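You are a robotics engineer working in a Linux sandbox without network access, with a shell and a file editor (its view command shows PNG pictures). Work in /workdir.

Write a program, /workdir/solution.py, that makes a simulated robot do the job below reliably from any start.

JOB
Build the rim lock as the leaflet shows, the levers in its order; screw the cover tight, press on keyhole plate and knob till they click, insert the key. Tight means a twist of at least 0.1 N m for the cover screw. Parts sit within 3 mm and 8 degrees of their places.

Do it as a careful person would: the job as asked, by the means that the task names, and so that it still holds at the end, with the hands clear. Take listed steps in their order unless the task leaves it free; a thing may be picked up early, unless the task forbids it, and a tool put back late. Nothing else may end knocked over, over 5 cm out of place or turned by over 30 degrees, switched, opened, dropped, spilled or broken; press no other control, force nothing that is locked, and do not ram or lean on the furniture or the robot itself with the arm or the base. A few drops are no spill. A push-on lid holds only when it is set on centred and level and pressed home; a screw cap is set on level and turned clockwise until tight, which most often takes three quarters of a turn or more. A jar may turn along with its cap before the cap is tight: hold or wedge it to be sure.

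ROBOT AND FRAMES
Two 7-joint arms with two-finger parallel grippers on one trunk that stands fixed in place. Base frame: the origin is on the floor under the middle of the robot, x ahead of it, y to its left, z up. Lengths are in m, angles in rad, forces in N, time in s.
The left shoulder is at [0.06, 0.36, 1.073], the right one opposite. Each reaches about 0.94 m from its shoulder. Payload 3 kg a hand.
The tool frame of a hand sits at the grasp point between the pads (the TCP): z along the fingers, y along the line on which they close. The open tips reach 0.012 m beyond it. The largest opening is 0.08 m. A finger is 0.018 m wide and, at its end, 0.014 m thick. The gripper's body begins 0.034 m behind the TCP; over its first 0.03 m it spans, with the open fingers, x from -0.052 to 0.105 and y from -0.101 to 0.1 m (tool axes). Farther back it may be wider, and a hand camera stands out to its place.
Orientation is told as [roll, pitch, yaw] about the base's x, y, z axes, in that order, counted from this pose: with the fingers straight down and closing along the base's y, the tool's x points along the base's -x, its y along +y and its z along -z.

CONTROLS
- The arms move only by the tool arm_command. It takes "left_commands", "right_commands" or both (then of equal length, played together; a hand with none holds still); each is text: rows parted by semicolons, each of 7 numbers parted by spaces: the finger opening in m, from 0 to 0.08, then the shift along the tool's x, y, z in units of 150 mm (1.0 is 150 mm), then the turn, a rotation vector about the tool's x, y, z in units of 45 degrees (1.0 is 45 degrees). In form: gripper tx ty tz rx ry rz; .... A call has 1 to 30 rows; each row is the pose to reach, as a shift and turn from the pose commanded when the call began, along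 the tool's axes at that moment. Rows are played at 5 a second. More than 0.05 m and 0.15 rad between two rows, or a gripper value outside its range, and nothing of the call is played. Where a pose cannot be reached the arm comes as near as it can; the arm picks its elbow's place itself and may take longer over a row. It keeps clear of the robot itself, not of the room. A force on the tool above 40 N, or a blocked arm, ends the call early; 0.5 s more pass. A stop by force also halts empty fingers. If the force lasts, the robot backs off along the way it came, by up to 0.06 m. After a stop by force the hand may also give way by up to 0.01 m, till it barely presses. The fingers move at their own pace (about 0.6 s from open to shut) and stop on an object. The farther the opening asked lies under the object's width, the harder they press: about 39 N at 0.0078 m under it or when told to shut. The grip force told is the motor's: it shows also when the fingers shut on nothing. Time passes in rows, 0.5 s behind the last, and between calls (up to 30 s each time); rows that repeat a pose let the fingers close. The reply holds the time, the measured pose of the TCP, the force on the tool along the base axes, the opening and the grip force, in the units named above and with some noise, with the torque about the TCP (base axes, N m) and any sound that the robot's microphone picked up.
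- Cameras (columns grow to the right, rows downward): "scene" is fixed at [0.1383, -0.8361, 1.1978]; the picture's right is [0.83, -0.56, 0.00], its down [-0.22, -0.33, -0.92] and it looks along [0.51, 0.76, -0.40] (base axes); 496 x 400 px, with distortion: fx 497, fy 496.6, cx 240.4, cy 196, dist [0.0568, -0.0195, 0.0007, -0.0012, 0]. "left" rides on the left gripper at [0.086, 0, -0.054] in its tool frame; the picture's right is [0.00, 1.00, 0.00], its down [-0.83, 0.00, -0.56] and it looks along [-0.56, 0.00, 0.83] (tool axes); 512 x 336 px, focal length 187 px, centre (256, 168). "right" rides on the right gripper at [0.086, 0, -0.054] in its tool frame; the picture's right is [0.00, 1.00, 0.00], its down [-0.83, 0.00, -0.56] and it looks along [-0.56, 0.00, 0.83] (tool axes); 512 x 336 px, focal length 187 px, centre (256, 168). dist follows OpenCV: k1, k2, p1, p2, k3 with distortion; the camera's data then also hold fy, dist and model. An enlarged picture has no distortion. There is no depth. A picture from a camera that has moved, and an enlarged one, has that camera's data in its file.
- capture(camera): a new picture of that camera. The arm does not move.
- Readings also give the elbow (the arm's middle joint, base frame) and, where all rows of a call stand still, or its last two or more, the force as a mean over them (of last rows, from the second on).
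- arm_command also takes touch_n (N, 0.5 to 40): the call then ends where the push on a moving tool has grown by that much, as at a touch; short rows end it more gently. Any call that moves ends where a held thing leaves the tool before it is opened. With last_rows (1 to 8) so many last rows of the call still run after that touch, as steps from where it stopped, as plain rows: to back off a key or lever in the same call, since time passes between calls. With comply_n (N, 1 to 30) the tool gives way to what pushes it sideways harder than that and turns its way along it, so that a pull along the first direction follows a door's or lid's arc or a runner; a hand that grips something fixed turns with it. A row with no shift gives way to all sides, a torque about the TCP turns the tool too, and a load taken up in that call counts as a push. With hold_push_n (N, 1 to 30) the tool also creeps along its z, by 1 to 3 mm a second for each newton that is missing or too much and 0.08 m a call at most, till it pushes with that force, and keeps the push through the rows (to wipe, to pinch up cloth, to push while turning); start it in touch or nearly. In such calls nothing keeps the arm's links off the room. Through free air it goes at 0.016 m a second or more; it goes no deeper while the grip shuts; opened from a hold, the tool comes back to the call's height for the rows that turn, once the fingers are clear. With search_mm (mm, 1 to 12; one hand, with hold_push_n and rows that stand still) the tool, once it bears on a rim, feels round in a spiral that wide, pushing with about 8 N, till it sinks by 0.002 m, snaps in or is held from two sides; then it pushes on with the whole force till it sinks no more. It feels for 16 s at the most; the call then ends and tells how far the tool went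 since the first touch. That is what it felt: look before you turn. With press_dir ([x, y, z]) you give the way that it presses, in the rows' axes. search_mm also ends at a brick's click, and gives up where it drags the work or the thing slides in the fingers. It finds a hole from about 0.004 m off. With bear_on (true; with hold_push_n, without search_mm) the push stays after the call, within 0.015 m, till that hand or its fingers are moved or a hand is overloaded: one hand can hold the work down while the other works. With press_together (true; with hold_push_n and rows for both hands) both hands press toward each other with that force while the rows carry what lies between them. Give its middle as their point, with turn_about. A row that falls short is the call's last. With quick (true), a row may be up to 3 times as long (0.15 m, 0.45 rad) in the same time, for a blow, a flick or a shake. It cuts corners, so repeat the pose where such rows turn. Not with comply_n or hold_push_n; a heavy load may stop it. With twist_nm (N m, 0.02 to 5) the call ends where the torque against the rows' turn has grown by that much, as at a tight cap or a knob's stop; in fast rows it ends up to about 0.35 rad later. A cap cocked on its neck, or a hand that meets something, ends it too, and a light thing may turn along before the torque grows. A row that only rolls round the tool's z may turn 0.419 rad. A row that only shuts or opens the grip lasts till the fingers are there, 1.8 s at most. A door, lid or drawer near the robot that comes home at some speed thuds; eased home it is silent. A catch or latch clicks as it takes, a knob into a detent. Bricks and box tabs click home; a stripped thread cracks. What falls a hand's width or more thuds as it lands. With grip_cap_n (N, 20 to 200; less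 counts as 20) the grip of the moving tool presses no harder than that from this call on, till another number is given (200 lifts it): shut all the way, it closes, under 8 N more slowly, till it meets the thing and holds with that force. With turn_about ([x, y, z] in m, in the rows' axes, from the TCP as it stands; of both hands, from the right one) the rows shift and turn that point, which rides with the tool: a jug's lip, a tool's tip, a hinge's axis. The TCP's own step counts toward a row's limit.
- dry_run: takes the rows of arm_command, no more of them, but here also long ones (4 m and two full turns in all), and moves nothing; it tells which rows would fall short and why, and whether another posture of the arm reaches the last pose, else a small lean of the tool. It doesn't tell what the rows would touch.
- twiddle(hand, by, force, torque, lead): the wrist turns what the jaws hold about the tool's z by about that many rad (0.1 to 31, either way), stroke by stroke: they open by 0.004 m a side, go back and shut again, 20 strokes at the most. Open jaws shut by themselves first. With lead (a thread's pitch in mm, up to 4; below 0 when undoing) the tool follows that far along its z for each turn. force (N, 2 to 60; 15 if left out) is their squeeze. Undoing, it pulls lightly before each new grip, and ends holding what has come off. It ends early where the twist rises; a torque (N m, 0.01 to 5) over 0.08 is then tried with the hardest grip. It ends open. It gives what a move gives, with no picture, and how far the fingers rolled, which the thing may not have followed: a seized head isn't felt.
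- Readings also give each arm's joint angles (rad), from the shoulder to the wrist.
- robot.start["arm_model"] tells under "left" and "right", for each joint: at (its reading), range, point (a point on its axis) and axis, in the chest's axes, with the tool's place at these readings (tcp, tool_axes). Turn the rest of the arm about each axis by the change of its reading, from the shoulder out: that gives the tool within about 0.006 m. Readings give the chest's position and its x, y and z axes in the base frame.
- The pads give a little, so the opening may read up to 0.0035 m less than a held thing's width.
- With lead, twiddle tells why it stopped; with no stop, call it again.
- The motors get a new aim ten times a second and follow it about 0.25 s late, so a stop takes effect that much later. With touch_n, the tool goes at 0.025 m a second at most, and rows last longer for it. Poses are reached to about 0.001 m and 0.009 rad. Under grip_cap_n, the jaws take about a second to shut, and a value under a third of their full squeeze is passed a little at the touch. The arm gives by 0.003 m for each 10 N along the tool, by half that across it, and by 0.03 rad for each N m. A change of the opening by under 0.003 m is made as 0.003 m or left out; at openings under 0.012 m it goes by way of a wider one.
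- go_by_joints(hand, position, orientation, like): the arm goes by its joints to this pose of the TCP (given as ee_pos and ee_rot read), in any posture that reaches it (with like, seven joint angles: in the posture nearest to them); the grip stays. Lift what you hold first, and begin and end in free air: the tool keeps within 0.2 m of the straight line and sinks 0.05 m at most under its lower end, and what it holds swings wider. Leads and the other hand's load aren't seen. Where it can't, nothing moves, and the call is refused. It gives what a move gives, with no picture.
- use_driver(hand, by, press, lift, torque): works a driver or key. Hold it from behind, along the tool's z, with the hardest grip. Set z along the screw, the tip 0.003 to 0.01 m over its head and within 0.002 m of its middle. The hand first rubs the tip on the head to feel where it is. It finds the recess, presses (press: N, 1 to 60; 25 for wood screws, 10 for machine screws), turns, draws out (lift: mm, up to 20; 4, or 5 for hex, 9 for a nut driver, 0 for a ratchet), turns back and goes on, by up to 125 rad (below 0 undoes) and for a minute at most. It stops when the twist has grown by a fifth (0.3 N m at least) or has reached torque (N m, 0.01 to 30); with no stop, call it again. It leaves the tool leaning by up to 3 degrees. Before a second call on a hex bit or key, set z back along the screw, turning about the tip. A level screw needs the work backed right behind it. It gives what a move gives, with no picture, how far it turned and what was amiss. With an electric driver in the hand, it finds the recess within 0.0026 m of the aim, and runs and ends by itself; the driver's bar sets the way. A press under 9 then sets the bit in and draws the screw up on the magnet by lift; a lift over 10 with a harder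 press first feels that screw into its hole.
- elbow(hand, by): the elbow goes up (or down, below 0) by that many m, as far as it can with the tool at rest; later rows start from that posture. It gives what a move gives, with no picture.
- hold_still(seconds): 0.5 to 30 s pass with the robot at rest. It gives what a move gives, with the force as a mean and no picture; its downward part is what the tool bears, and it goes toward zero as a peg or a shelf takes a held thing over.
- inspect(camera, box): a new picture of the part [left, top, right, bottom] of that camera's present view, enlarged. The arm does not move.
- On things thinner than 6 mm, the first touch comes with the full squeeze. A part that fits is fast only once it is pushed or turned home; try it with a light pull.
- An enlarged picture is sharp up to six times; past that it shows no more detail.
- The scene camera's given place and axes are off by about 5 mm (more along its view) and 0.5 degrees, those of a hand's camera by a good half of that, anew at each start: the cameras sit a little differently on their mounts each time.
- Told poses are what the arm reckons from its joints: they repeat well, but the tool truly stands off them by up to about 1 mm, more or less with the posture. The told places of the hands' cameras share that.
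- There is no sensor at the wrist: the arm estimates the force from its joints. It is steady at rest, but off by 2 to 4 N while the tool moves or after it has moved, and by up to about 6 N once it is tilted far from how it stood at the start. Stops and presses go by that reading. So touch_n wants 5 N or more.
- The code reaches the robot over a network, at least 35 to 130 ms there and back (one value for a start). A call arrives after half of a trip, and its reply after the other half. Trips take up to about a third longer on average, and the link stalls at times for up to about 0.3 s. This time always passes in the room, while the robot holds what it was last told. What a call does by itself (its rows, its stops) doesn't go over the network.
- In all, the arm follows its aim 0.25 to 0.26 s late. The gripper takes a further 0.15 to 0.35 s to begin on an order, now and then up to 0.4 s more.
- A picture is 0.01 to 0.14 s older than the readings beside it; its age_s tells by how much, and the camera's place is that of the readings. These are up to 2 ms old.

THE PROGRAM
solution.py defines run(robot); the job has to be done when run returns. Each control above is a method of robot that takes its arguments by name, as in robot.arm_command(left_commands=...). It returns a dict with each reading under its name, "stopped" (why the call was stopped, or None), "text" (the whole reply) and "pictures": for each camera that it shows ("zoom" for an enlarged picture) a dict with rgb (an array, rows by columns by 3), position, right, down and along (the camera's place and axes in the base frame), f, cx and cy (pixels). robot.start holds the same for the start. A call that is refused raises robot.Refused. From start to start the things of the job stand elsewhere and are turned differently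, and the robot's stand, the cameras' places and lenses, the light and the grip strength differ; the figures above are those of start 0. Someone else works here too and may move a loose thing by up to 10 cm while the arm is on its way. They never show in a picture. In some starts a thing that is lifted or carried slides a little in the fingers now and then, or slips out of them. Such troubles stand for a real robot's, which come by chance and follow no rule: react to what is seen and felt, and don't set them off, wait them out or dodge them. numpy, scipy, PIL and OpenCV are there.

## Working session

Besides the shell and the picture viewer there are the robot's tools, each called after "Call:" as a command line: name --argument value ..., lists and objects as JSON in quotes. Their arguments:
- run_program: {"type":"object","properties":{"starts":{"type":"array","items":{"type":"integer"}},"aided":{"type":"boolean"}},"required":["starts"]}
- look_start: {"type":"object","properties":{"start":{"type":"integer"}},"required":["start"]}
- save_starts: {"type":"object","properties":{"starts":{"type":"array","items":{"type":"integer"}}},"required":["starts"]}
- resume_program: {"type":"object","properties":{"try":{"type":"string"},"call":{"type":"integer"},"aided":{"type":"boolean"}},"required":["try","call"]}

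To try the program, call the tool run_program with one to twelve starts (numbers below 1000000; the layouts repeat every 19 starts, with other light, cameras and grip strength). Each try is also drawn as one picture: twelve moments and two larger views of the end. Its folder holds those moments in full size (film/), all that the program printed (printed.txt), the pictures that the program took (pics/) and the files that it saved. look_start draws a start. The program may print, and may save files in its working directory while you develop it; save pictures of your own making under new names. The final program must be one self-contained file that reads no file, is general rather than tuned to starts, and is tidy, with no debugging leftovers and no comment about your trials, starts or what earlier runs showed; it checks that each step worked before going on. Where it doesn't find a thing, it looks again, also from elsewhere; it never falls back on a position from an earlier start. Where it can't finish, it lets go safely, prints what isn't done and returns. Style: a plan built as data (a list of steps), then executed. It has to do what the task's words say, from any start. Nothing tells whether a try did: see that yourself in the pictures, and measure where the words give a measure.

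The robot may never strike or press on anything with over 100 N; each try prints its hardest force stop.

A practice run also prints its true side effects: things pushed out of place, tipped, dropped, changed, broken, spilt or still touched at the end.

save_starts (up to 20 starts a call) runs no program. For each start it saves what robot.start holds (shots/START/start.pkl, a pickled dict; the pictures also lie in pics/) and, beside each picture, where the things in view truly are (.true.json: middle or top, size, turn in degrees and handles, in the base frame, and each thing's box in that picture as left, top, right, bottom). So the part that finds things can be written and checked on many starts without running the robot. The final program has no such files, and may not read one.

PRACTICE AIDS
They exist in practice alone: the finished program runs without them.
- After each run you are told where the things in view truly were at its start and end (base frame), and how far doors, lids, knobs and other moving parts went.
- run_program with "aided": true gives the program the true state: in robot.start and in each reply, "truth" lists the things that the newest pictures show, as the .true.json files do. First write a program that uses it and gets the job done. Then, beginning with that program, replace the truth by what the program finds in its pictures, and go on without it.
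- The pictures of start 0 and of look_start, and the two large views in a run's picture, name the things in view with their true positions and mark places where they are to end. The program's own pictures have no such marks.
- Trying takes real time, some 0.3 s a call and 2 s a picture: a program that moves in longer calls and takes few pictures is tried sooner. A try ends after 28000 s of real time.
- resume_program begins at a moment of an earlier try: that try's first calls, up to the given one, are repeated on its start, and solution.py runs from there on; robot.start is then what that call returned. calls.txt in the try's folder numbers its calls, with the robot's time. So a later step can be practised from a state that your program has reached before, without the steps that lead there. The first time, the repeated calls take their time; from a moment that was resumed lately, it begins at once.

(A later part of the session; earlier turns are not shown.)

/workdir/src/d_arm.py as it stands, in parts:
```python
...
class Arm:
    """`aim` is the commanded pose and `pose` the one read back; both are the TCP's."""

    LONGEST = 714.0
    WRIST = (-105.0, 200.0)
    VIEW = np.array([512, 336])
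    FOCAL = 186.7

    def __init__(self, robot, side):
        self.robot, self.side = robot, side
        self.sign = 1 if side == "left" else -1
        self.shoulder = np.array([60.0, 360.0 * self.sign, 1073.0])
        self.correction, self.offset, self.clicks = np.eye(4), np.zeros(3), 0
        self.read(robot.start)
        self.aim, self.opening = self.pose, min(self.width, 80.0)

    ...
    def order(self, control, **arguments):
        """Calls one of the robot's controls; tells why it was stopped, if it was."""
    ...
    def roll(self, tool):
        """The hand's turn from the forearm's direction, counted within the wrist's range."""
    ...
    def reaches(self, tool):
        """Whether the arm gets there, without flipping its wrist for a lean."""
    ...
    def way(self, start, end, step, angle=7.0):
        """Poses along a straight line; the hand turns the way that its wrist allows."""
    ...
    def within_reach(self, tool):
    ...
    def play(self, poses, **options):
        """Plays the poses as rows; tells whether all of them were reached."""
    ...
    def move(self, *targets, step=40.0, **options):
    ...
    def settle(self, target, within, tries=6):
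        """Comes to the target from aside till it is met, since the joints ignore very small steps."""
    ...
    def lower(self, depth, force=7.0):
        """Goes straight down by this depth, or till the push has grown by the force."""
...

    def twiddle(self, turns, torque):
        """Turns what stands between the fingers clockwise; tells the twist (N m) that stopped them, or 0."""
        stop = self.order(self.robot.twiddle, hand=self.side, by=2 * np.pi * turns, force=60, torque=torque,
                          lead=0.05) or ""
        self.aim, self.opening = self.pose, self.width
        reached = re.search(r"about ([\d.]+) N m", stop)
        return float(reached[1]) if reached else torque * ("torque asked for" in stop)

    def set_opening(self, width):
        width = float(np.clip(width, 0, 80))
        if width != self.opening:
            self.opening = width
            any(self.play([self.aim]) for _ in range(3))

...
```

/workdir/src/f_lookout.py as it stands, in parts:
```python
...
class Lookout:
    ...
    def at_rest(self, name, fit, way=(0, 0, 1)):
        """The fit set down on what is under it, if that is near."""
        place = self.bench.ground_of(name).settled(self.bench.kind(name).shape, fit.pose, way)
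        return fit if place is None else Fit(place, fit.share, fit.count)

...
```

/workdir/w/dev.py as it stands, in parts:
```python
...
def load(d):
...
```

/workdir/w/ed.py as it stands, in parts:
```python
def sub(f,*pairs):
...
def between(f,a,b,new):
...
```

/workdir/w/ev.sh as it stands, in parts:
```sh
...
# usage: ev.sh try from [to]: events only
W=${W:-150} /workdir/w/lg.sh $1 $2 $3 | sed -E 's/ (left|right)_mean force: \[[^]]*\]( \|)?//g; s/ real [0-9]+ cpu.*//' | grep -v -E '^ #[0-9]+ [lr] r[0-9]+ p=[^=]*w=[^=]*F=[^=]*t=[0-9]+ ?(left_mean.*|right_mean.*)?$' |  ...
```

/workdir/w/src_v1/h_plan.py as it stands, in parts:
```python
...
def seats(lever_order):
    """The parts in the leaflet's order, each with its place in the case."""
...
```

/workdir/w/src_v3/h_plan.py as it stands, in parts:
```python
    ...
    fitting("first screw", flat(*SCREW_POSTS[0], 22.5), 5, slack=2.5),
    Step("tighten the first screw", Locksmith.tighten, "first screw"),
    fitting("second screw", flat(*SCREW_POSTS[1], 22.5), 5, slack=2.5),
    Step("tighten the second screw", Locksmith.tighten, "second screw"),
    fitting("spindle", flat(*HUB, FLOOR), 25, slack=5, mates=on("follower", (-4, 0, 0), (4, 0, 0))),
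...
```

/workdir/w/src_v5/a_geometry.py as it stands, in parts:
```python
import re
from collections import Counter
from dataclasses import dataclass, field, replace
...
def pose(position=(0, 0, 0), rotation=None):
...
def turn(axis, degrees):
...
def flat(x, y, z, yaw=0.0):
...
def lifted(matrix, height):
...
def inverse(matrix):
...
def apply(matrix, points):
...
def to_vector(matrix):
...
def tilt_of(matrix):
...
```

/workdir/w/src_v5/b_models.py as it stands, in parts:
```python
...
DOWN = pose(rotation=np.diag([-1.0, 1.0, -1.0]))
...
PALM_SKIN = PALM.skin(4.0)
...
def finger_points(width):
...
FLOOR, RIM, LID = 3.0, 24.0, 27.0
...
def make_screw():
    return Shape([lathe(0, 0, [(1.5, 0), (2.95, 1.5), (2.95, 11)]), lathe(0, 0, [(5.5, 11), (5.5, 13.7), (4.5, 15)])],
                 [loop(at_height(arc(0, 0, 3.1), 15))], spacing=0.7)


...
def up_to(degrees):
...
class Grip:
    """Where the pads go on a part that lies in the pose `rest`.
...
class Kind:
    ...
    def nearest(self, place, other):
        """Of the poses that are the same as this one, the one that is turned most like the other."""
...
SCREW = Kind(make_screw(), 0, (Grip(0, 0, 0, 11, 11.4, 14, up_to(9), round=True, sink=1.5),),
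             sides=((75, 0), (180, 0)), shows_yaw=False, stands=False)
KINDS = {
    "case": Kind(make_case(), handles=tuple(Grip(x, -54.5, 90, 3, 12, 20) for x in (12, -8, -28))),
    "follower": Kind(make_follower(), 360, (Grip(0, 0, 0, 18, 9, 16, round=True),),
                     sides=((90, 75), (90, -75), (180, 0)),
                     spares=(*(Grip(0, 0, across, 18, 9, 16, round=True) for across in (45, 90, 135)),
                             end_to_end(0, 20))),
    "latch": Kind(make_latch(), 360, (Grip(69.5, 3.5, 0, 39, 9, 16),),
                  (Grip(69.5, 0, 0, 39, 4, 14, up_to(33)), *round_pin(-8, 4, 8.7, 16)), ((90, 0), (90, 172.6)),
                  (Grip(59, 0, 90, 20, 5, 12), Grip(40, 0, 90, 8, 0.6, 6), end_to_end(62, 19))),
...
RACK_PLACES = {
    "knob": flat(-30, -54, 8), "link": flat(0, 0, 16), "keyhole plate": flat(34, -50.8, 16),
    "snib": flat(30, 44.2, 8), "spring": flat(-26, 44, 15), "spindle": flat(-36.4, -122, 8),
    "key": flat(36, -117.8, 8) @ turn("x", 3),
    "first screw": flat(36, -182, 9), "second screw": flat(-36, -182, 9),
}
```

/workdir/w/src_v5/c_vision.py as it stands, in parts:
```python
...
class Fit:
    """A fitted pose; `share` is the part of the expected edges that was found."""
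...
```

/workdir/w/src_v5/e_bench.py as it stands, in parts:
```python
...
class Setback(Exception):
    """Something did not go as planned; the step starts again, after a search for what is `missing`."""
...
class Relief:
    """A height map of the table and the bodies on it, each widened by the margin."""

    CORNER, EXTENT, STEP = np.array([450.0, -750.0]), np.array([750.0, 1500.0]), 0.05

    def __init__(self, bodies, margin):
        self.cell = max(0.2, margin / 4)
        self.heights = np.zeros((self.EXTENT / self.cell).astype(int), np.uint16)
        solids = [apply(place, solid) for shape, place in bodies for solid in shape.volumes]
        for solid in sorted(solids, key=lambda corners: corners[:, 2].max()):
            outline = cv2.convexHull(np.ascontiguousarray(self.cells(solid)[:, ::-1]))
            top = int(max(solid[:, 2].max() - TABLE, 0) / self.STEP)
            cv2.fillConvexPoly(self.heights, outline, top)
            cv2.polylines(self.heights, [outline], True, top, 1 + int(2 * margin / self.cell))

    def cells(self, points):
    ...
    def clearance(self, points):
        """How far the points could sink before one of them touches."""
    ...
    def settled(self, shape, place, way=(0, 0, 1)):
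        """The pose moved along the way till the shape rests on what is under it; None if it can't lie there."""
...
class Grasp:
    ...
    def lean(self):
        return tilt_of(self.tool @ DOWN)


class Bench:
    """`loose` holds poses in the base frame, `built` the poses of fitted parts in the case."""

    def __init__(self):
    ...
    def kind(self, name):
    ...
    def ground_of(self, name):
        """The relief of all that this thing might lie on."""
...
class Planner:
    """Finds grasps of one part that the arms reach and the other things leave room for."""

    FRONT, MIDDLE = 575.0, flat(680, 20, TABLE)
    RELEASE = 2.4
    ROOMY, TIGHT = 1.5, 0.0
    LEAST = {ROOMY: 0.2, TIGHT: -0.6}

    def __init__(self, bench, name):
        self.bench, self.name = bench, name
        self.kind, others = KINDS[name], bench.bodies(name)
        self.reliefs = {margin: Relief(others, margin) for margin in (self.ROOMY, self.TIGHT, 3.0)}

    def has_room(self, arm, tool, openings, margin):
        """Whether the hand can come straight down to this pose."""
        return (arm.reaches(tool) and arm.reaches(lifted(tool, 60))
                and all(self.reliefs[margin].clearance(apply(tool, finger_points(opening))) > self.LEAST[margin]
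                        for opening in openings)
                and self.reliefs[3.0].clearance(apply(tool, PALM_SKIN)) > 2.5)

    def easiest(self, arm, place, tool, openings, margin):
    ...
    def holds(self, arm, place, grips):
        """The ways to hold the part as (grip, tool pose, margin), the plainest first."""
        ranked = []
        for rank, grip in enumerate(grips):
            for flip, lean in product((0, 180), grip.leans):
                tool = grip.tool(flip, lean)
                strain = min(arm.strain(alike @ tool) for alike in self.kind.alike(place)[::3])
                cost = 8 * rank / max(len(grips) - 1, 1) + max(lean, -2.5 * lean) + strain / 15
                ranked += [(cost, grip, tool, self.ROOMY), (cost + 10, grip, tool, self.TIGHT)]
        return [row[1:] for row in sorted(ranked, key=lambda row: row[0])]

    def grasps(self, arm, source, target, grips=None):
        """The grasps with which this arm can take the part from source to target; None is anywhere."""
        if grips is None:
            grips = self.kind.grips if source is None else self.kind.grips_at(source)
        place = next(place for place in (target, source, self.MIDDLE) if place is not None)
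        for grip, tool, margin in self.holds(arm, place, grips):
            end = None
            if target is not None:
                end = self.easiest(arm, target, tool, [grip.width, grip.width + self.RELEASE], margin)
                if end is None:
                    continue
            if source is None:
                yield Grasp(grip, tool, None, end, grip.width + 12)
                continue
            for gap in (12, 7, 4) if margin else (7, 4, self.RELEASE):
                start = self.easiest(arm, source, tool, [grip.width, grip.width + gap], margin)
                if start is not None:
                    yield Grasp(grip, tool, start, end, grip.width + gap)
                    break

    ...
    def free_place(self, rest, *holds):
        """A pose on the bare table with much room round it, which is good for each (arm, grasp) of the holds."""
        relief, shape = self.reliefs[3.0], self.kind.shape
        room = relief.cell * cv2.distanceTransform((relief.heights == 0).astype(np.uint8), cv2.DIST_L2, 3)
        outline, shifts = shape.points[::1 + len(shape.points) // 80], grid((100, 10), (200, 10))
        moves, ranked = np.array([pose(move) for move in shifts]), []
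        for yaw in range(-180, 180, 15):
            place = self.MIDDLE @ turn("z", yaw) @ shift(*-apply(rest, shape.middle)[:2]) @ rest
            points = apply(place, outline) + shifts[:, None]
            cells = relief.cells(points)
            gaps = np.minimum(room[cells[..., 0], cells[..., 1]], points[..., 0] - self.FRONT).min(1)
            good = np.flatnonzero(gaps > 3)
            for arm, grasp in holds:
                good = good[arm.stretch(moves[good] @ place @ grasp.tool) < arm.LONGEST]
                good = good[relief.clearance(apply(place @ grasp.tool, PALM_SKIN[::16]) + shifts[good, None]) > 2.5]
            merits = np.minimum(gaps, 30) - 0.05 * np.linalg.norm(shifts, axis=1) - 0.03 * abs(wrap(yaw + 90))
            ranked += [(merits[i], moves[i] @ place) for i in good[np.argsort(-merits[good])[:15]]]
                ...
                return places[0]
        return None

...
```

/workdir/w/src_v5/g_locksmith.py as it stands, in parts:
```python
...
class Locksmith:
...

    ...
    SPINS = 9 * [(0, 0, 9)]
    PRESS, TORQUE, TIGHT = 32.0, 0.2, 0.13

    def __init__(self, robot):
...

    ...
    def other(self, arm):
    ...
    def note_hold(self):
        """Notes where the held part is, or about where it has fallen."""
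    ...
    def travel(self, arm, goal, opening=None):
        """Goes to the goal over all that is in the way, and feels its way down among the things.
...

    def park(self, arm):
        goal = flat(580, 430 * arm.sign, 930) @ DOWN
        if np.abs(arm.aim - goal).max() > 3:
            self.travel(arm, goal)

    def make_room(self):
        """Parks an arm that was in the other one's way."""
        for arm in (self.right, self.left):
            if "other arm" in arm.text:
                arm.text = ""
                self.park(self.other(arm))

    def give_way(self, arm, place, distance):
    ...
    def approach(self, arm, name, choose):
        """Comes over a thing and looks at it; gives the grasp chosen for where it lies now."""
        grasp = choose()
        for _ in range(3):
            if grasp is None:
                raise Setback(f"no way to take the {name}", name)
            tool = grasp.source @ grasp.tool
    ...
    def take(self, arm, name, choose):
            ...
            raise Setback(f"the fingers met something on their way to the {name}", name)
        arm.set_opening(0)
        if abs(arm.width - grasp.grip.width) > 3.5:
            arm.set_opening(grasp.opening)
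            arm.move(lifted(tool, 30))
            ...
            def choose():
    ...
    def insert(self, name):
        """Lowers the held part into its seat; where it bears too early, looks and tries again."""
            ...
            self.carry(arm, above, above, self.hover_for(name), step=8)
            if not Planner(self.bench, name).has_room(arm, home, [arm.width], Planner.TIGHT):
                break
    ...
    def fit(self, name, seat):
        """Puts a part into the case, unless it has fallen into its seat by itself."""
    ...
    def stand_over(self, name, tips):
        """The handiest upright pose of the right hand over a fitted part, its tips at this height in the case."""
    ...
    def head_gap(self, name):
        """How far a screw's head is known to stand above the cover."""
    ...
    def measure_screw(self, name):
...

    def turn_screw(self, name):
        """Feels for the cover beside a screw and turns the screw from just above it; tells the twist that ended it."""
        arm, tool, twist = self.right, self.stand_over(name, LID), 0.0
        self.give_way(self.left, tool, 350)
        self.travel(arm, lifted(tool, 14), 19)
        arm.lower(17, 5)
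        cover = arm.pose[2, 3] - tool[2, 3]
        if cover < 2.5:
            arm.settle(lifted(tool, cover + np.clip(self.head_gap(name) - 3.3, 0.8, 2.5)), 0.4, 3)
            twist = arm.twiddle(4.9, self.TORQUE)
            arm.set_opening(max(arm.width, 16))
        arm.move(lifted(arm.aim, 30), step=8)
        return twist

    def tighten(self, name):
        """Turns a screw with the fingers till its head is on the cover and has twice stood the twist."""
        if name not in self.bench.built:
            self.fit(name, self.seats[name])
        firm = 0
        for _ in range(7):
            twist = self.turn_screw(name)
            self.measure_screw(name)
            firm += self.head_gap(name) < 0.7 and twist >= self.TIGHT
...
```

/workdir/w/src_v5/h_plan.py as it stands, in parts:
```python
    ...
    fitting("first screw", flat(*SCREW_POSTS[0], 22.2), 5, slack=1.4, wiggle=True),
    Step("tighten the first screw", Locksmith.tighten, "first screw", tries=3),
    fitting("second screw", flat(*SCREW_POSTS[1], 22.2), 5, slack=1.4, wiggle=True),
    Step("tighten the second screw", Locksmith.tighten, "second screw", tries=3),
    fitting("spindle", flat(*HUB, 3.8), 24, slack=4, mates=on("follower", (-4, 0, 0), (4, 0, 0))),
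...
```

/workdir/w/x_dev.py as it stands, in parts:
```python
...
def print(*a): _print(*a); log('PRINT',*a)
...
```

```bash
cd /workdir; python3 - <<'E'
import sys; sys.path.insert(0,'/workdir/w')
from ed import *
sub('b_models.py',("(5.5, 13.7), (4.5, 15)])]","(5.5, 13.7), (4.38, 15)])]"),
 ("Grip(69.5, 0, 0, 39, 4, 14, up_to(33))","Grip(69.5, 0, 0, 39, 8.7, 16, up_to(33))"))
sub('a_geometry.py',("import re\n",""))
between('d_arm.py','    def twiddle(self','    def set_opening','''    def spin(self, degrees, step=22.0, **options):
        """Rolls the hand about its fingers, clockwise as seen from the wrist."""
        shares = np.linspace(0, 1, int(abs(degrees) / step) + 2)[1:]
        return self.play([self.aim @ turn("z", share * degrees) for share in shares], **options)

    def screw(self, width, turns, twist):
        """Turns a head of this width between the open fingers; tells whether it stands the twist (N m) after that."""
        opening, start, firm = self.opening, self.roll(self.aim), False
        for _ in range(int(np.ceil(360 * turns / self.STROKE))):
            self.set_opening(opening)
            if not (self.roll_to(np.mean(self.WRIST) + self.STROKE / 2) and self.grip(width)
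                    and self.spin(self.STROKE)):
                break
        else:
            self.set_opening(opening)
            firm = self.roll_to(start + self.STROKE / 4) and self.grip(width) and self.resists(twist)
        self.set_opening(opening)
        self.roll_to(start)
        return firm

    def roll_to(self, roll):
        return self.spin(self.sign * (roll - self.roll(self.aim)))

    def resists(self, twist):
        """Whether the gripped thing stops several short turns by this twist; one reading alone is too unsure."""
        stops = 0
        for _ in range(14):
            stops += not self.spin(10, 5.5, twist_nm=twist) and "torque grew" in self.text
            if stops == 3:
                return True
        return False

    def unwind(self, goal):
        """Rises, then goes to the goal by the joints, in a posture like the one at the start."""
        self.move(self.within_reach(lifted(self.aim, max(goal[2, 3] - self.aim[2, 3], 0))))
        self.order(self.robot.go_by_joints, hand=self.side, position=(goal[:3, 3] / 1000).tolist(),
                   orientation=Rotation.from_matrix((goal @ DOWN)[:3, :3]).as_euler("xyz").tolist(),
                   like=list(self.robot.start[f"{self.side}_joint angles"]))
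        self.aim = self.pose

    def grip(self, width):
        """Shuts the fingers; tells whether they hold something of this width."""
        self.set_opening(0)
        return abs(self.width - width) < 3.5

''')
sub('d_arm.py',("    WRIST = (-105.0, 200.0)\n","    WRIST, STROKE = (-105.0, 200.0), 240.0\n"))
sub('e_bench.py',
 ('''each widened by the margin."""''','''each widened by the margin, or narrowed."""'''),
 ("            cv2.polylines(self.heights, [outline], True, top, 1 + int(2 * margin / self.cell))\n",
  "            cv2.polylines(self.heights, [outline], True, top, max(brush, 1))\n        if margin < 0:\n            self.heights = cv2.erode(self.heights, np.ones((-brush, -brush), np.uint8))\n"),
 ("        solids = [apply(place, solid) for shape, place in bodies for solid in shape.volumes]\n",
  "        brush = 1 + int(2 * margin / self.cell)\n        solids = [apply(place, solid) for shape, place in bodies for solid in shape.volumes]\n"),
 ("""    ROOMY, TIGHT = 1.5, 0.0
    LEAST = {ROOMY: 0.2, TIGHT: -0.6}
""","""    ROOMY, TIGHT, BRUSHING = 1.5, 0.0, -1.0
    COSTS = {ROOMY: 0, TIGHT: 10, BRUSHING: 100}
"""),
 ("        self.reliefs = {margin: Relief(others, margin) for margin in (self.ROOMY, self.TIGHT, 3.0)}\n",
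  "        self.relief = lru_cache(maxsize=None)(lambda margin: Relief(others, margin))\n"),
 ("""        return (arm.reaches(tool) and arm.reaches(lifted(tool, 60))
                and all(self.reliefs[margin].clearance(apply(tool, finger_points(opening))) > self.LEAST[margin]
                        for opening in openings)
                and self.reliefs[3.0].clearance(apply(tool, PALM_SKIN)) > 2.5)
""","""        least = 0.2 if margin > 0 else -0.6
        return (arm.reaches(tool) and arm.reaches(lifted(tool, 60))
                and all(self.relief(margin).clearance(apply(tool, finger_points(opening))) > least
                        for opening in openings)
                and self.relief(3.0).clearance(apply(tool, PALM_SKIN)) > 2.5)
"""),
 ("                ranked += [(cost, grip, tool, self.ROOMY), (cost + 10, grip, tool, self.TIGHT)]\n",
  "                ranked += [(cost + extra, grip, tool, margin) for margin, extra in self.COSTS.items()]\n"),
 ("(12, 7, 4) if margin else","(12, 7, 4) if margin > 0 else"),
 ("relief, shape = self.reliefs[3.0], self.kind.shape","relief, shape = self.relief(3.0), self.kind.shape"))
sub('f_lookout.py',('''        """The fit set down on what is under it, if that is near."""
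        place = self.bench.ground_of(name).settled(self.bench.kind(name).shape, fit.pose, way)
''','''        """The fit set down along the way into its place in the rack, or on what is under it, if that is near."""
        if name in RACK_PLACES:
            miss = to_vector(self.bench.pose("rack") @ RACK_PLACES[name])[:3] - fit.pose[:3, 3]
            if np.linalg.norm(miss) < 8 and tilt_of(fit.pose) < 8:
                return Fit(pose(miss[2] * np.divide(way, way[2])) @ fit.pose, fit.share, fit.count)
        place = self.bench.ground_of(name).settled(self.bench.kind(name).shape, fit.pose, way)
'''),
 ('miss = to_vector(self.bench.pose("rack") @ RACK_PLACES[name])[:3] - fit.pose[:3, 3]','miss = (self.bench.pose("rack") @ RACK_PLACES[name] - fit.pose)[:3, 3]'))
sub('g_locksmith.py',
 ("    PRESS, TORQUE, TIGHT = 32.0, 0.2, 0.13\n","    PRESS, TIGHT, PITCH = 32.0, 0.12, 1.25\n"),
 ('''    def park(self, arm):
        goal = flat(580, 430 * arm.sign, 930) @ DOWN
        if np.abs(arm.aim - goal).max() > 3:
            self.travel(arm, goal)
''','''    def park(self, arm):
        if np.abs(arm.aim - arm.parking).max() > 3:
            self.travel(arm, arm.parking)
'''),
 ('''        """Parks an arm that was in the other one's way."""
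        for arm in (self.right, self.left):
            if "other arm" in arm.text:
                arm.text = ""
                self.park(self.other(arm))
''','''        """Parks an arm that was in the other one's way, or that has come to the end of a joint."""
        for arm in (self.right, self.left):
            trouble, arm.text = arm.text, ""
            if "other arm" in trouble:
                self.park(self.other(arm))
            elif "at its end" in trouble:
                arm.unwind()
                self.note_hold()
'''),
 ('''        """Comes over a thing and looks at it; gives the grasp chosen for where it lies now."""''',
  '''        """Comes over a thing and looks at it; gives a grasp for where it lies now, with the hand turned as it is."""'''),
 ('''            grasp = choose()
            if grasp and np.abs(to_vector(inverse(over) @ grasp.source @ grasp.tool)[3:]).max() < 0.2:
                return grasp
''','''            kept, grasp = replace(grasp, source=KINDS[name].nearest(self.bench.pose(name), grasp.source)), choose()
            if grasp and grasp.is_under(over):
                return grasp
            if kept.is_under(over) and Planner(self.bench, name).has_room(
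                    arm, kept.source @ kept.tool, [kept.opening], Planner.TIGHT):
                return kept
'''),
 ('''        arm.set_opening(0)
        if abs(arm.width - grasp.grip.width) > 3.5:
''','''        if not arm.grip(grasp.grip.width):
'''),
 ("has_room(arm, home, [arm.width], Planner.TIGHT)","has_room(arm, home, [arm.width], Planner.BRUSHING)"))
between('g_locksmith.py','    def turn_screw(self',None,'''    def turn_screw(self, name):
        """Feels for the cover beside a screw and turns it home from just above that; tells whether it is firm."""
        arm, tool, firm = self.right, self.stand_over(name, LID), False
        self.give_way(self.left, tool, 350)
        self.travel(arm, lifted(tool, 14), 19)
        arm.lower(17, 5)
        cover = arm.pose[2, 3] - tool[2, 3]
        if cover < 2.5:
            arm.settle(lifted(tool, cover + 1.0), 0.4, 3)
            firm = arm.screw(SCREW.grips[0].width, max(self.head_gap(name), 0) / self.PITCH + 1.2, self.TIGHT)
        arm.move(lifted(arm.aim, 30), step=8)
        return firm

    def tighten(self, name):
        """Turns a screw with the fingers till it stands the twist with its head on the cover."""
        if name not in self.bench.built:
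            self.fit(name, self.seats[name])
        firm = self.turn_screw(name)
        self.measure_screw(name)
        if not firm or self.head_gap(name) > 0.7:
            raise Setback(f"the {name} is not tight yet")
''')
sub('e_bench.py',('''        return tilt_of(self.tool @ DOWN)
''','''        return tilt_of(self.tool @ DOWN)

    def is_under(self, tool):
        """Whether a hand in this pose is turned about as the grasp needs it."""
        return np.abs(to_vector(inverse(tool) @ self.source @ self.tool)[3:]).max() < 0.2
'''))
sub('d_arm.py',('''    def unwind(self, goal):
        """Rises, then goes to the goal by the joints, in a posture like the one at the start."""
        self.move(self.within_reach(lifted(self.aim, max(goal[2, 3] - self.aim[2, 3], 0))))
        self.order(self.robot.go_by_joints, hand=self.side, position=(goal[:3, 3] / 1000).tolist(),
                   orientation=Rotation.from_matrix((goal @ DOWN)[:3, :3]).as_euler("xyz").tolist(),
                   like=list(self.robot.start[f"{self.side}_joint angles"]))
''','''    def unwind(self):
        """Rises, then parks by the joints, in a posture like the one at the start."""
        self.move(self.within_reach(lifted(self.aim, max(self.parking[2, 3] - self.aim[2, 3], 0))))
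        self.order(self.robot.go_by_joints, hand=self.side, position=(self.parking[:3, 3] / 1000).tolist(),
                   orientation=[0, 0, 0], like=list(map(float, self.robot.start[f"{self.side}_joint angles"])))
'''),
("        self.correction, self.offset, self.clicks","        self.parking = flat(580, 430 * self.sign, 930) @ DOWN\n        self.correction, self.offset, self.clicks"))
sub('h_plan.py',('"first screw", tries=3)','"first screw")'),('"second screw", tries=3)','"second screw")'))
E
grep -n "reliefs\|re\.\b" src/*.py w/t_plan5.py | head; python3 -c "
import pickle; d=pickle.load(open('/workdir/shots/0/start.pkl','rb')); print(d.keys())"
```

```text
src/c_vision.py:115:    points, normals = picture.edges_of(shape, place)
src/c_vision.py:119:    maps = picture.edge_distances()
src/c_vision.py:120:    local = apply(inverse(picture.camera) @ place, points).astype(np.float32)
src/c_vision.py:121:    moves = (shifts @ picture.camera[:3, :3]).astype(np.float32)
src/c_vision.py:123:    spread = max(1.0, slack * picture.focal / np.median(local[:, 2]))
src/c_vision.py:127:        pixels = np.rint(picture.pixels(local[some] + moves[kept, None])).astype(np.int32)
src/c_vision.py:178:            points, normals = picture.edges_of(shape, place @ back)
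src/c_vision.py:182:            view = inverse(picture.camera) @ place
src/c_vision.py:184:            scale = picture.focal / local[:, 2]
src/c_vision.py:185:            offset, strength = picture.nearest_edges(picture.pixels(local), normals,
dict_keys(['stopped', 'text', 't', 'left_ee_pos', 'left_ee_rot', 'left_wrist_force', 'left_moment', 'left_gripper_width', 'left_grasp_force', 'left_joint angles', 'left_elbow', 'right_ee_pos', 'right_ee_rot', 'right_wrist_force', 'right_moment', 'right_gripper_width', 'right_grasp_force', 'right_joint angles', 'right_elbow', 'chest position', 'chest axes', 'pictures', 'arm_model'])
```

```bash
cd /workdir; ls; wc -l src/*.py; cat build.py; cat dev.py; cat w/x_dev.py
```

```text
build.py
dev.py
log.txt
pics
runs
shots
solution.py
src
start0
w
   263 src/a_geometry.py
   364 src/b_models.py
   236 src/c_vision.py
   264 src/d_arm.py
   246 src/e_bench.py
   245 src/f_lookout.py
   533 src/g_locksmith.py
    55 src/h_plan.py
  2206 total
#!/usr/bin/env python3
"""usage: build.py [extra dev files...]  -> solution.py"""
import sys,glob,re
out=[]
for f in sorted(glob.glob('/workdir/src/[a-z]_*.py'))+sys.argv[1:]:
    s=open(f).read()
    s=re.sub(r'^from [a-z]_\w+ import \*\n','',s,flags=re.M)
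    out.append(s.strip('\n')+'\n')
open('/workdir/solution.py','w').write('\n\n'.join(out))
compile(open('/workdir/solution.py').read(),'solution.py','exec')
print(sum(o.count('\n') for o in out),'lines')
#!/usr/bin/env python3
"""usage: dev.py STOP [try step] [extra.py]: builds a dev solution.py; prints the call to resume at"""
import sys,pickle,zlib,base64,subprocess,glob
a=sys.argv[1:]; sk=[x[5:] for x in a if x.startswith('skip=')]; a=[x for x in a if not x.startswith('skip=')]; SK=[i for r in (sk[0].split(',') if sk else []) for i in range(int(r.split('-')[0]),int(r.split('-')[-1])+1)]; extra=[x for x in a if x.endswith('.py')]; a=[x for x in a if x not in extra]; st=''
if len(a)>1:
    raw=open(glob.glob(f'/workdir/runs/{a[1]}*')[0]+'/state%02d.pkl'%int(a[2]),'rb').read(); st=base64.b64encode(zlib.compress(raw)).decode(); print('resume',glob.glob(f'/workdir/runs/{a[1]}*')[0].split('/')[-1],'call',pickle.loads(raw)['n'])
open('/workdir/w/x_cfg.py','w').write(f'STOP={a[0]}\nSKIP={SK}\nKEEP=True\nSTATE="{st}"\n')
subprocess.run(['python3','/workdir/build.py','/workdir/w/x_cfg.py','/workdir/w/x_dev.py',*extra])
import pickle,time,base64,zlib,re,sys
np.set_printoptions(suppress=True,linewidth=200,precision=2)
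LOG=open('log.txt','w'); T0=time.time(); SPENT={}; CAP=[80*60]
_print=print
def log(*a): _print(*a,file=LOG,flush=True)
TN={'case':'rim lock case','bolt':'dead bolt','latch':'bevelled latch','follower':'brass follower','cover':'black lock cover','rose':'brass rose','spring':'latch spring','link':'copper link','snib':'snib slide','spindle':'square spindle','key':'long door key'}
class Counting:
    def __init__(s,r,n): s.r,s.n,s.start,s.truth,s.t=r,n,r.start,{},0; s.Refused=r.Refused
    def __getattr__(s,k):
        f=getattr(s.r,k)
        def g(**kw):
            if time.time()-T0>CAP[0]: CAP[0]=1e9; raise TimeoutError('real time cap')
            t0=time.time()
            try: o=f(**kw)
            except s.Refused as e: log('  REFUSED',k,e); raise
            s.n+=1; SPENT[k]=SPENT.get(k,0)+time.time()-t0
            tr=o.get('truth') or []
            for t in (tr.get('things',[]) if isinstance(tr,dict) else tr):
                p=s.truth.get(t['name']); s.truth[t['name']]=t
                if p is None or np.abs(np.subtract(p['centre'],t['centre'])).max()>.0025 or abs(wrap(p['yaw']-t['yaw']))>3 or abs(p['tilt']-t['tilt'])>3: log('    TRUE',t['name'],np.array(t['centre'])*1e3,t['yaw'],t['tilt'])
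            if k not in('inspect','capture'):
                h='left' if 'left_commands' in kw or kw.get('hand')=='left' else 'right'; s.t=o.get('t',0)
                extra=[l for l in o['text'].split('\n') if not re.match(r'(t:|(left|right)_(ee|wrist|moment|grip|grasp|joint|elbow)|chest|\w+ joints allow)',l)]
                log('  #%d %s %s rows=%d %s p=%s w=%.1f F=%s t=%.0f %s'%(s.n,k[:7],h[0],kw.get(h+'_commands','').count(';')+1,{a:b for a,b in kw.items() if 'commands' not in a} or '',np.array(o[h+'_ee_pos'])*1e3,o[h+'_gripper_width']*1e3,np.array(o[h+'_wrist_force']).round(1),s.t,' | '.join(extra)[:400]))
                if k=='twiddle': log('   stopped=',o['stopped'],[q for q in o if not q.startswith(('left_','right_'))],o['right_moment'])
            return o
        return g
NF=[0]; _bf=best_fit
def kname(s): return next((n for n,k in KINDS.items() if k.shape is s),'closed' if s is CLOSED_CASE.shape else 'PALM' if s is PALM else 'FINGER')
def best_fit(pictures,shape,guesses,doubt,**o):
    f=_bf(pictures,shape,guesses,doubt,**o); name=kname(shape).split()[-1]; NF[0]+=1
    d=to_vector(inverse(guesses[0])@f.pose); who=sys._getframe(1).f_code.co_name
    if who=='follow': who=sys._getframe(2).f_code.co_name
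    if who=='in_lock': who=sys._getframe(3).f_code.co_name
    log('  fit%d %s %s p=%s yaw %.1f tilt %.1f share %.2f n %d d0=%s %s'%(NF[0],who,name,f.pose[:3,3],yaw_of(f.pose),tilt_of(f.pose),f.share,f.count,d[:3],np.degrees(d[3:])))
    if KEEP and (who!='view_lock' or f.share<.6): pickle.dump(dict(name=name,pics=[dict(rgb=cv2.imencode('.jpg',p.rgb,[1,95,cv2.IMWRITE_JPEG_SAMPLING_FACTOR,cv2.IMWRITE_JPEG_SAMPLING_FACTOR_444])[1],f=p.focal,c=p.centre,camera=p.camera,blockers=[(kname(s),T) for s,T in p.blockers]) for p in pictures],guesses=guesses,doubt=doubt,o=o,pose=f.pose),open('fit%03d.pkl'%NF[0],'wb'))
    return f
def snapshot(w,i):
    st=dict(i=i,n=w.robot.n,loose=w.bench.loose,built=w.bench.built,order=w.lever_order,tints=w.lookout.tints,clicked=w.clicked,arms=[{k:getattr(a,k) for k in('aim','opening','correction','offset')} for a in(w.left,w.right)])
    pickle.dump(st,open('state%02d.pkl'%i,'wb'))
def restore(w,st):
    fix=lambda D:{k:from_vector(to_vector(v)) for k,v in D.items()}
    w.bench.loose.update(fix(st['loose'])); w.bench.built.update(fix(st['built'])); w.lever_order=st['order']; w.lookout.tints=st.get('tints',{}); w.clicked=st.get('clicked',set())
    w.right.read(w.robot.hold_still(seconds=0.5)); o=w.robot.hold_still(seconds=0.5)
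    for a,d in zip((w.left,w.right),st['arms']): a.__dict__.update(d); a.read(o); np.abs(a.aim-a.pose).max()>2 and (print("REPLAY OFF",(a.aim-a.pose)[:3,3]),setattr(a,'aim',a.pose))
    for s in PLAN:
        if s.skill is Locksmith.fit: w.seats[s.arguments[0]]=s.arguments[1]
        if s.skill is Locksmith.fit_lever and w.lever_order: w.seats[w.lever_order[s.arguments[0]]]=s.arguments[1]
def print(*a): _print(*a); log('PRINT',*a)
def run(robot):
    st=pickle.loads(zlib.decompress(base64.b64decode(STATE))) if STATE else None
    w=Locksmith(Counting(robot,st['n'] if st else 0))
    if st: restore(w,st)
    log('BEGIN',time.strftime('%H:%M:%S')); fails=0
    for i in range(st['i'] if st else 0,min(STOP,len(PLAN))):
        if i in SKIP: continue
        log('STEP',i,PLAN[i].label,'real',round(time.time()-T0),'cpu',round(time.process_time()),{k:round(v) for k,v in SPENT.items()})
        try: ok=w.attempt(PLAN[i])
        except Exception: import traceback; print('CRASH',traceback.format_exc()[-500:]); ok=False
        if not ok:
            print('FAILED',i); fails+=1
            if i<2 or fails>1 or CAP[0]>1e8: break
            try: w.put_back()
            except Setback as e: print(e)
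        snapshot(w,i+1)
    if 'after' in globals(): after(w)
    w.stand_back(); log('END',time.strftime('%H:%M:%S'),{k:round(v) for k,v in SPENT.items()})
    _print('end',time.strftime('%H:%M'),round(time.time()-T0),'s')
```

```bash
cd /workdir; cat src/d_arm.py
```

```text
from b_models import *
from c_vision import *

# ----------------------------------------------------------------------------
# One arm with its gripper and camera
# ----------------------------------------------------------------------------


class Arm:
    """`aim` is the commanded pose and `pose` the one read back; both are the TCP's."""

    LONGEST = 714.0
    WRIST, STROKE = (-105.0, 200.0), 240.0
    VIEW = np.array([512, 336])
    FOCAL = 186.7

    def __init__(self, robot, side):
        self.robot, self.side = robot, side
        self.sign = 1 if side == "left" else -1
        self.shoulder = np.array([60.0, 360.0 * self.sign, 1073.0])
        self.parking = flat(580, 430 * self.sign, 930) @ DOWN
        self.correction, self.offset, self.clicks = np.eye(4), np.zeros(3), 0
        self.read(robot.start)
        self.aim, self.opening = self.pose, min(self.width, 80.0)

    def read(self, reply):
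        angles = Rotation.from_euler("xyz", reply[f"{self.side}_ee_rot"])
        position = 1000 * np.array(reply[f"{self.side}_ee_pos"]) + self.offset
        self.pose = pose(position, angles.as_matrix()) @ DOWN
        self.width = 1000 * reply[f"{self.side}_gripper_width"]
        self.push = reply[f"{self.side}_wrist_force"][2]
        self.text = reply.get("text", "")
        self.clicks += any(line.startswith("heard") and ("snap" in line or "click" in line)
                           for line in self.text.splitlines())
        return reply

    def order(self, control, **arguments):
        """Calls one of the robot's controls; tells why it was stopped, if it was."""
        try:
            return self.read(control(**arguments))["stopped"]
        except self.robot.Refused as refusal:
            self.read(self.robot.hold_still(seconds=0.5))
            self.text = str(refusal)
            return self.text

    # -- reach

    def stretch(self, tool):
        """How far the wrist would be from the shoulder, for one pose or for many."""
        out = tool[..., :3, 3] - self.shoulder
        along = (out * tool[..., :3, 2]).sum(-1)
        return np.hypot(np.sqrt(np.abs((out * out).sum(-1) - along ** 2)) - 88, along - 207)

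    def forearm(self, tool):
        """The way that the forearm would point, with the elbow up."""
        stretch = np.clip(self.stretch(tool), 300, self.LONGEST)
        dip = np.arccos((393 ** 2 + stretch ** 2 - 326 ** 2) / (2 * 393 * stretch))
        return unit(unit(tool[:3, 3] - 207 * tool[:3, 2] - self.shoulder) - (0, 0, np.tan(dip)))

    def roll(self, tool):
        """The hand's turn from the forearm's direction, counted within the wrist's range."""
        x, y, _ = self.forearm(tool) @ tool[:3, :3]
        middle = np.mean(self.WRIST)
        return wrap(self.sign * np.degrees(np.arctan2(y, -x)) - middle) + middle

    def strain(self, tool):
        """How far the wrist would be turned from its handiest angle."""
        return abs(self.roll(tool) - 30)

    def reaches(self, tool):
        """Whether the arm gets there, without flipping its wrist for a lean."""
        return (self.stretch(tool) < self.LONGEST and self.WRIST[0] < self.roll(tool) < self.WRIST[1]
                and abs(self.roll(tool) - self.roll(upright(tool))) < 60)

    # -- moving

    def way(self, start, end, step, angle=7.0):
        """Poses along a straight line; the hand turns the way that its wrist allows."""
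        swing = wrap(yaw_of(upright(end)) - yaw_of(upright(start)))
        swing += 360 * round((-self.sign * (self.roll(end) - self.roll(start)) - swing) / 360)
        lean = to_vector(inverse(turn("z", swing) @ start) @ end)[3:]
        travel = end[:3, 3] - start[:3, 3]
        turning = abs(swing) + np.degrees(np.linalg.norm(lean))
        count = int(max(np.linalg.norm(travel) / step, turning / angle)) + 1
        poses = [pose(start[:3, 3] + share * travel,
                      (turn("z", share * swing) @ start @ from_vector(np.r_[0, 0, 0, share * lean]))[:3, :3])
                 for share in np.arange(1, count + 1) / count]
        return [self.within_reach(between) for between in poses[:-1]] + [end]

    def within_reach(self, tool):
        inward = unit((self.shoulder - tool[:3, 3]) * (1, 1, 0))
        return pose(inward * max(self.stretch(tool) - self.LONGEST - 2, 0)) @ tool

    def play(self, poses, **options):
        """Plays the poses as rows; tells whether all of them were reached."""
        for first in range(0, len(poses), 20):
            batch = poses[first:first + 20]
            rows = (to_vector(inverse(self.aim) @ target) / np.repeat([150, np.pi / 4], 3) for target in batch)
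            text = ";".join(" ".join(f"{value:.5f}" for value in (self.opening / 1000, *row)) for row in rows)
            stopped = self.order(self.robot.arm_command, **{f"{self.side}_commands": text}, **options)
            self.aim = batch[-1]
            if stopped or "out of reach" in self.text:
                self.aim = self.pose
                return False
        return True

    def move(self, *targets, step=40.0, **options):
        poses, start = [], self.aim
        for target in targets:
            poses += self.way(start, target, step)
            start = target
        return self.play(poses + [start], **options)

    def settle(self, target, within, tries=6):
        """Comes to the target from aside till it is met, since the joints ignore very small steps."""
        command = target
        for _ in range(tries):
            self.play([shift(2, 2, 4) @ command @ from_vector(np.r_[0, 0, 0, 0.008, 0.008, 0.015]), command, command])
            miss = (target - self.pose)[:3, 3]
            if np.hypot(*miss[:2]) < within:
                break
            command = pose(0.5 * miss) @ command

    def lower(self, depth, force=7.0):
        """Goes straight down by this depth, or till the push has grown by the force."""
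        depths = np.linspace(0, depth, int(depth / 1.8) + 2)[1:]
        self.play([lifted(self.aim, -down) for down in (*depths, depth)], touch_n=force)

    def wiggle(self):
        """Circles with a light push till what is held sinks off a rim, then goes down till it bears again."""
        start, height = self.aim, self.pose[2, 3]
        for nudge in arc(0, 0, 1.2, count=4):
            self.play(2 * [shift(*nudge, -1.8) @ start])
            if self.pose[2, 3] < height - 1:
                break
        else:
            self.play([lifted(start, -1.8), start, start])
        self.lower(4, 5)

    def press(self, over, force):
        """Pushes down till a click or this force, then lets up; keeps the TCP over the given pose."""
        start, clicks, idle = self.aim, self.clicks, self.push
        for _ in range(16):
            command = shift(*(over - self.pose)[:2, 3], -1.3) @ self.aim
            if not self.play([command, command]) or self.clicks > clicks or self.push - idle > force:
                break
        eased = pose((*over[:2, 3], self.pose[2, 3]), start[:3, :3])
        self.play([eased, eased])

    def spin(self, degrees, step=22.0, **options):
        """Rolls the hand about its fingers, clockwise as seen from the wrist."""
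        shares = np.linspace(0, 1, int(abs(degrees) / step) + 2)[1:]
        return self.play([self.aim @ turn("z", share * degrees) for share in shares], **options)

    def screw(self, width, turns, twist):
        """Turns a head of this width between the open fingers; tells whether it stands the twist (N m) after that."""
        opening, start, firm = self.opening, self.roll(self.aim), False
        for _ in range(int(np.ceil(360 * turns / self.STROKE))):
            self.set_opening(opening)
            if not (self.roll_to(np.mean(self.WRIST) + self.STROKE / 2) and self.grip(width)
                    and self.spin(self.STROKE)):
                break
        else:
            self.set_opening(opening)
            firm = self.roll_to(start + self.STROKE / 4) and self.grip(width) and self.resists(twist)
        self.set_opening(opening)
        self.roll_to(start)
        return firm

    def roll_to(self, roll):
        return self.spin(self.sign * (roll - self.roll(self.aim)))

    def resists(self, twist):
        """Whether the gripped thing stops several short turns by this twist; one reading alone is too unsure."""
        stops = 0
        for _ in range(14):
            stops += not self.spin(10, 5.5, twist_nm=twist) and "torque grew" in self.text
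            if stops == 3:
                return True
        return False

    def unwind(self):
        """Rises, then parks by the joints, in a posture like the one at the start."""
        self.move(self.within_reach(lifted(self.aim, max(self.parking[2, 3] - self.aim[2, 3], 0))))
        self.order(self.robot.go_by_joints, hand=self.side, position=(self.parking[:3, 3] / 1000).tolist(),
                   orientation=[0, 0, 0], like=list(map(float, self.robot.start[f"{self.side}_joint angles"])))
        self.aim = self.pose

    def grip(self, width):
        """Shuts the fingers; tells whether they hold something of this width."""
        self.set_opening(0)
        return abs(self.width - width) < 3.5

    def set_opening(self, width):
        width = float(np.clip(width, 0, 80))
        if width != self.opening:
            self.opening = width
            any(self.play([self.aim]) for _ in range(3))

    # -- looking

    def camera(self):
        return self.pose @ MOUNT @ self.correction

    def window(self, points):
        """The part of the camera's view (left, top, right, bottom) that holds these points."""
        local = apply(inverse(self.camera()), points)
        pixels = self.VIEW / 2 + self.FOCAL * local[:, :2] / np.maximum(local[:, 2:], 10)
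        return np.r_[np.clip(pixels.min(0), 0, self.VIEW), np.clip(pixels.max(0), 0, self.VIEW)]

    def enlarged(self, window):
        share = np.clip(((window[2:] - window[:2]) / self.VIEW).max(), 1 / 6, 1)
        size = np.ceil(share * self.VIEW)
        corner = np.clip(np.round((window[:2] + window[2:] - size) / 2), 0, self.VIEW - size)
        reply = self.robot.inspect(camera=self.side, box=[int(v) for v in (*corner, *(corner + size))])
        return reply["pictures"]["zoom"]

    def picture(self, data):
        """The picture; the arm's poses are shifted to agree with its camera's told place."""
        picture = Picture(data, self.correction)
        picture.tool = picture.told @ inverse(MOUNT)
        change = picture.tool[:3, 3] - self.pose[:3, 3]
        self.offset, self.aim, self.pose = self.offset + change, pose(change) @ self.aim, picture.tool
        picture.blockers = fingers_at(picture.tool, self.width)
        return picture

    def look(self, points, margin=4.0):
        """One enlarged picture that holds these points."""
        around = np.vstack([points + margin * np.array(way) for way in np.vstack([np.eye(3), -np.eye(3)])])
        return self.picture(self.enlarged(self.window(around)))

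    def panorama(self, points, zoom):
        """One picture of these points, put together from enlarged ones."""
        window = self.window(points)
        corner, size = np.floor(window[:2]), np.ceil(window[2:] - window[:2])
        data = self.robot.capture(camera=self.side)["pictures"][self.side]
        whole = dict(data, f=zoom * data["f"], cx=zoom * (data["cx"] - corner[0]),
                     cy=zoom * (data["cy"] - corner[1]))
        extent = tuple(int(v) for v in zoom * size)
        blurred = resampled(data, whole, extent)[0]
        rgb, tile = blurred.copy(), self.VIEW / zoom
        counts = np.ceil((size - 4) / (tile - 4)).astype(int)
        for x in np.linspace(0, max(size[0] - tile[0], 0), counts[0]):
            for y in np.linspace(0, max(size[1] - tile[1], 0), counts[1]):
                start = corner + (x, y)
                piece, covered = resampled(self.enlarged(np.r_[start, start + tile]), whole, extent)
                gain = np.median((blurred[covered] + 1) / (piece[covered] + 1), axis=0)
                rgb[covered] = gain * piece[covered]
        return self.picture(dict(whole, rgb=np.clip(rgb, 0, 255).astype(np.uint8)))

    def calibrate(self):
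        """Finds how the camera sits on its mount from its view of the open fingers."""
        self.correction, pictures = np.eye(4), []
        for _, place in fingers_at(self.pose, self.width):
            picture = self.look(apply(place, FINGER.corners[FINGER.corners[:, 2] > -10]), margin=7)
            finger = inverse(self.pose) @ place
            picture.camera, picture.blockers = MOUNT, []
            pictures.append((picture, finger))
        pair = Shape.joined([(FINGER, finger) for _, finger in pictures])
        pictures = [picture for picture, _ in pictures]
        guesses = best_guesses(pictures, pair, [np.eye(4)], grid((9, 1), (9, 1), (9, 1)), 0.7)
        fit = best_fit(pictures, pair, guesses, [5, 5, 5, 0.4, 0.4, 0.4])
        self.correction = inverse(MOUNT) @ inverse(fit.pose) @ MOUNT
        return fit.share > 0.7
```

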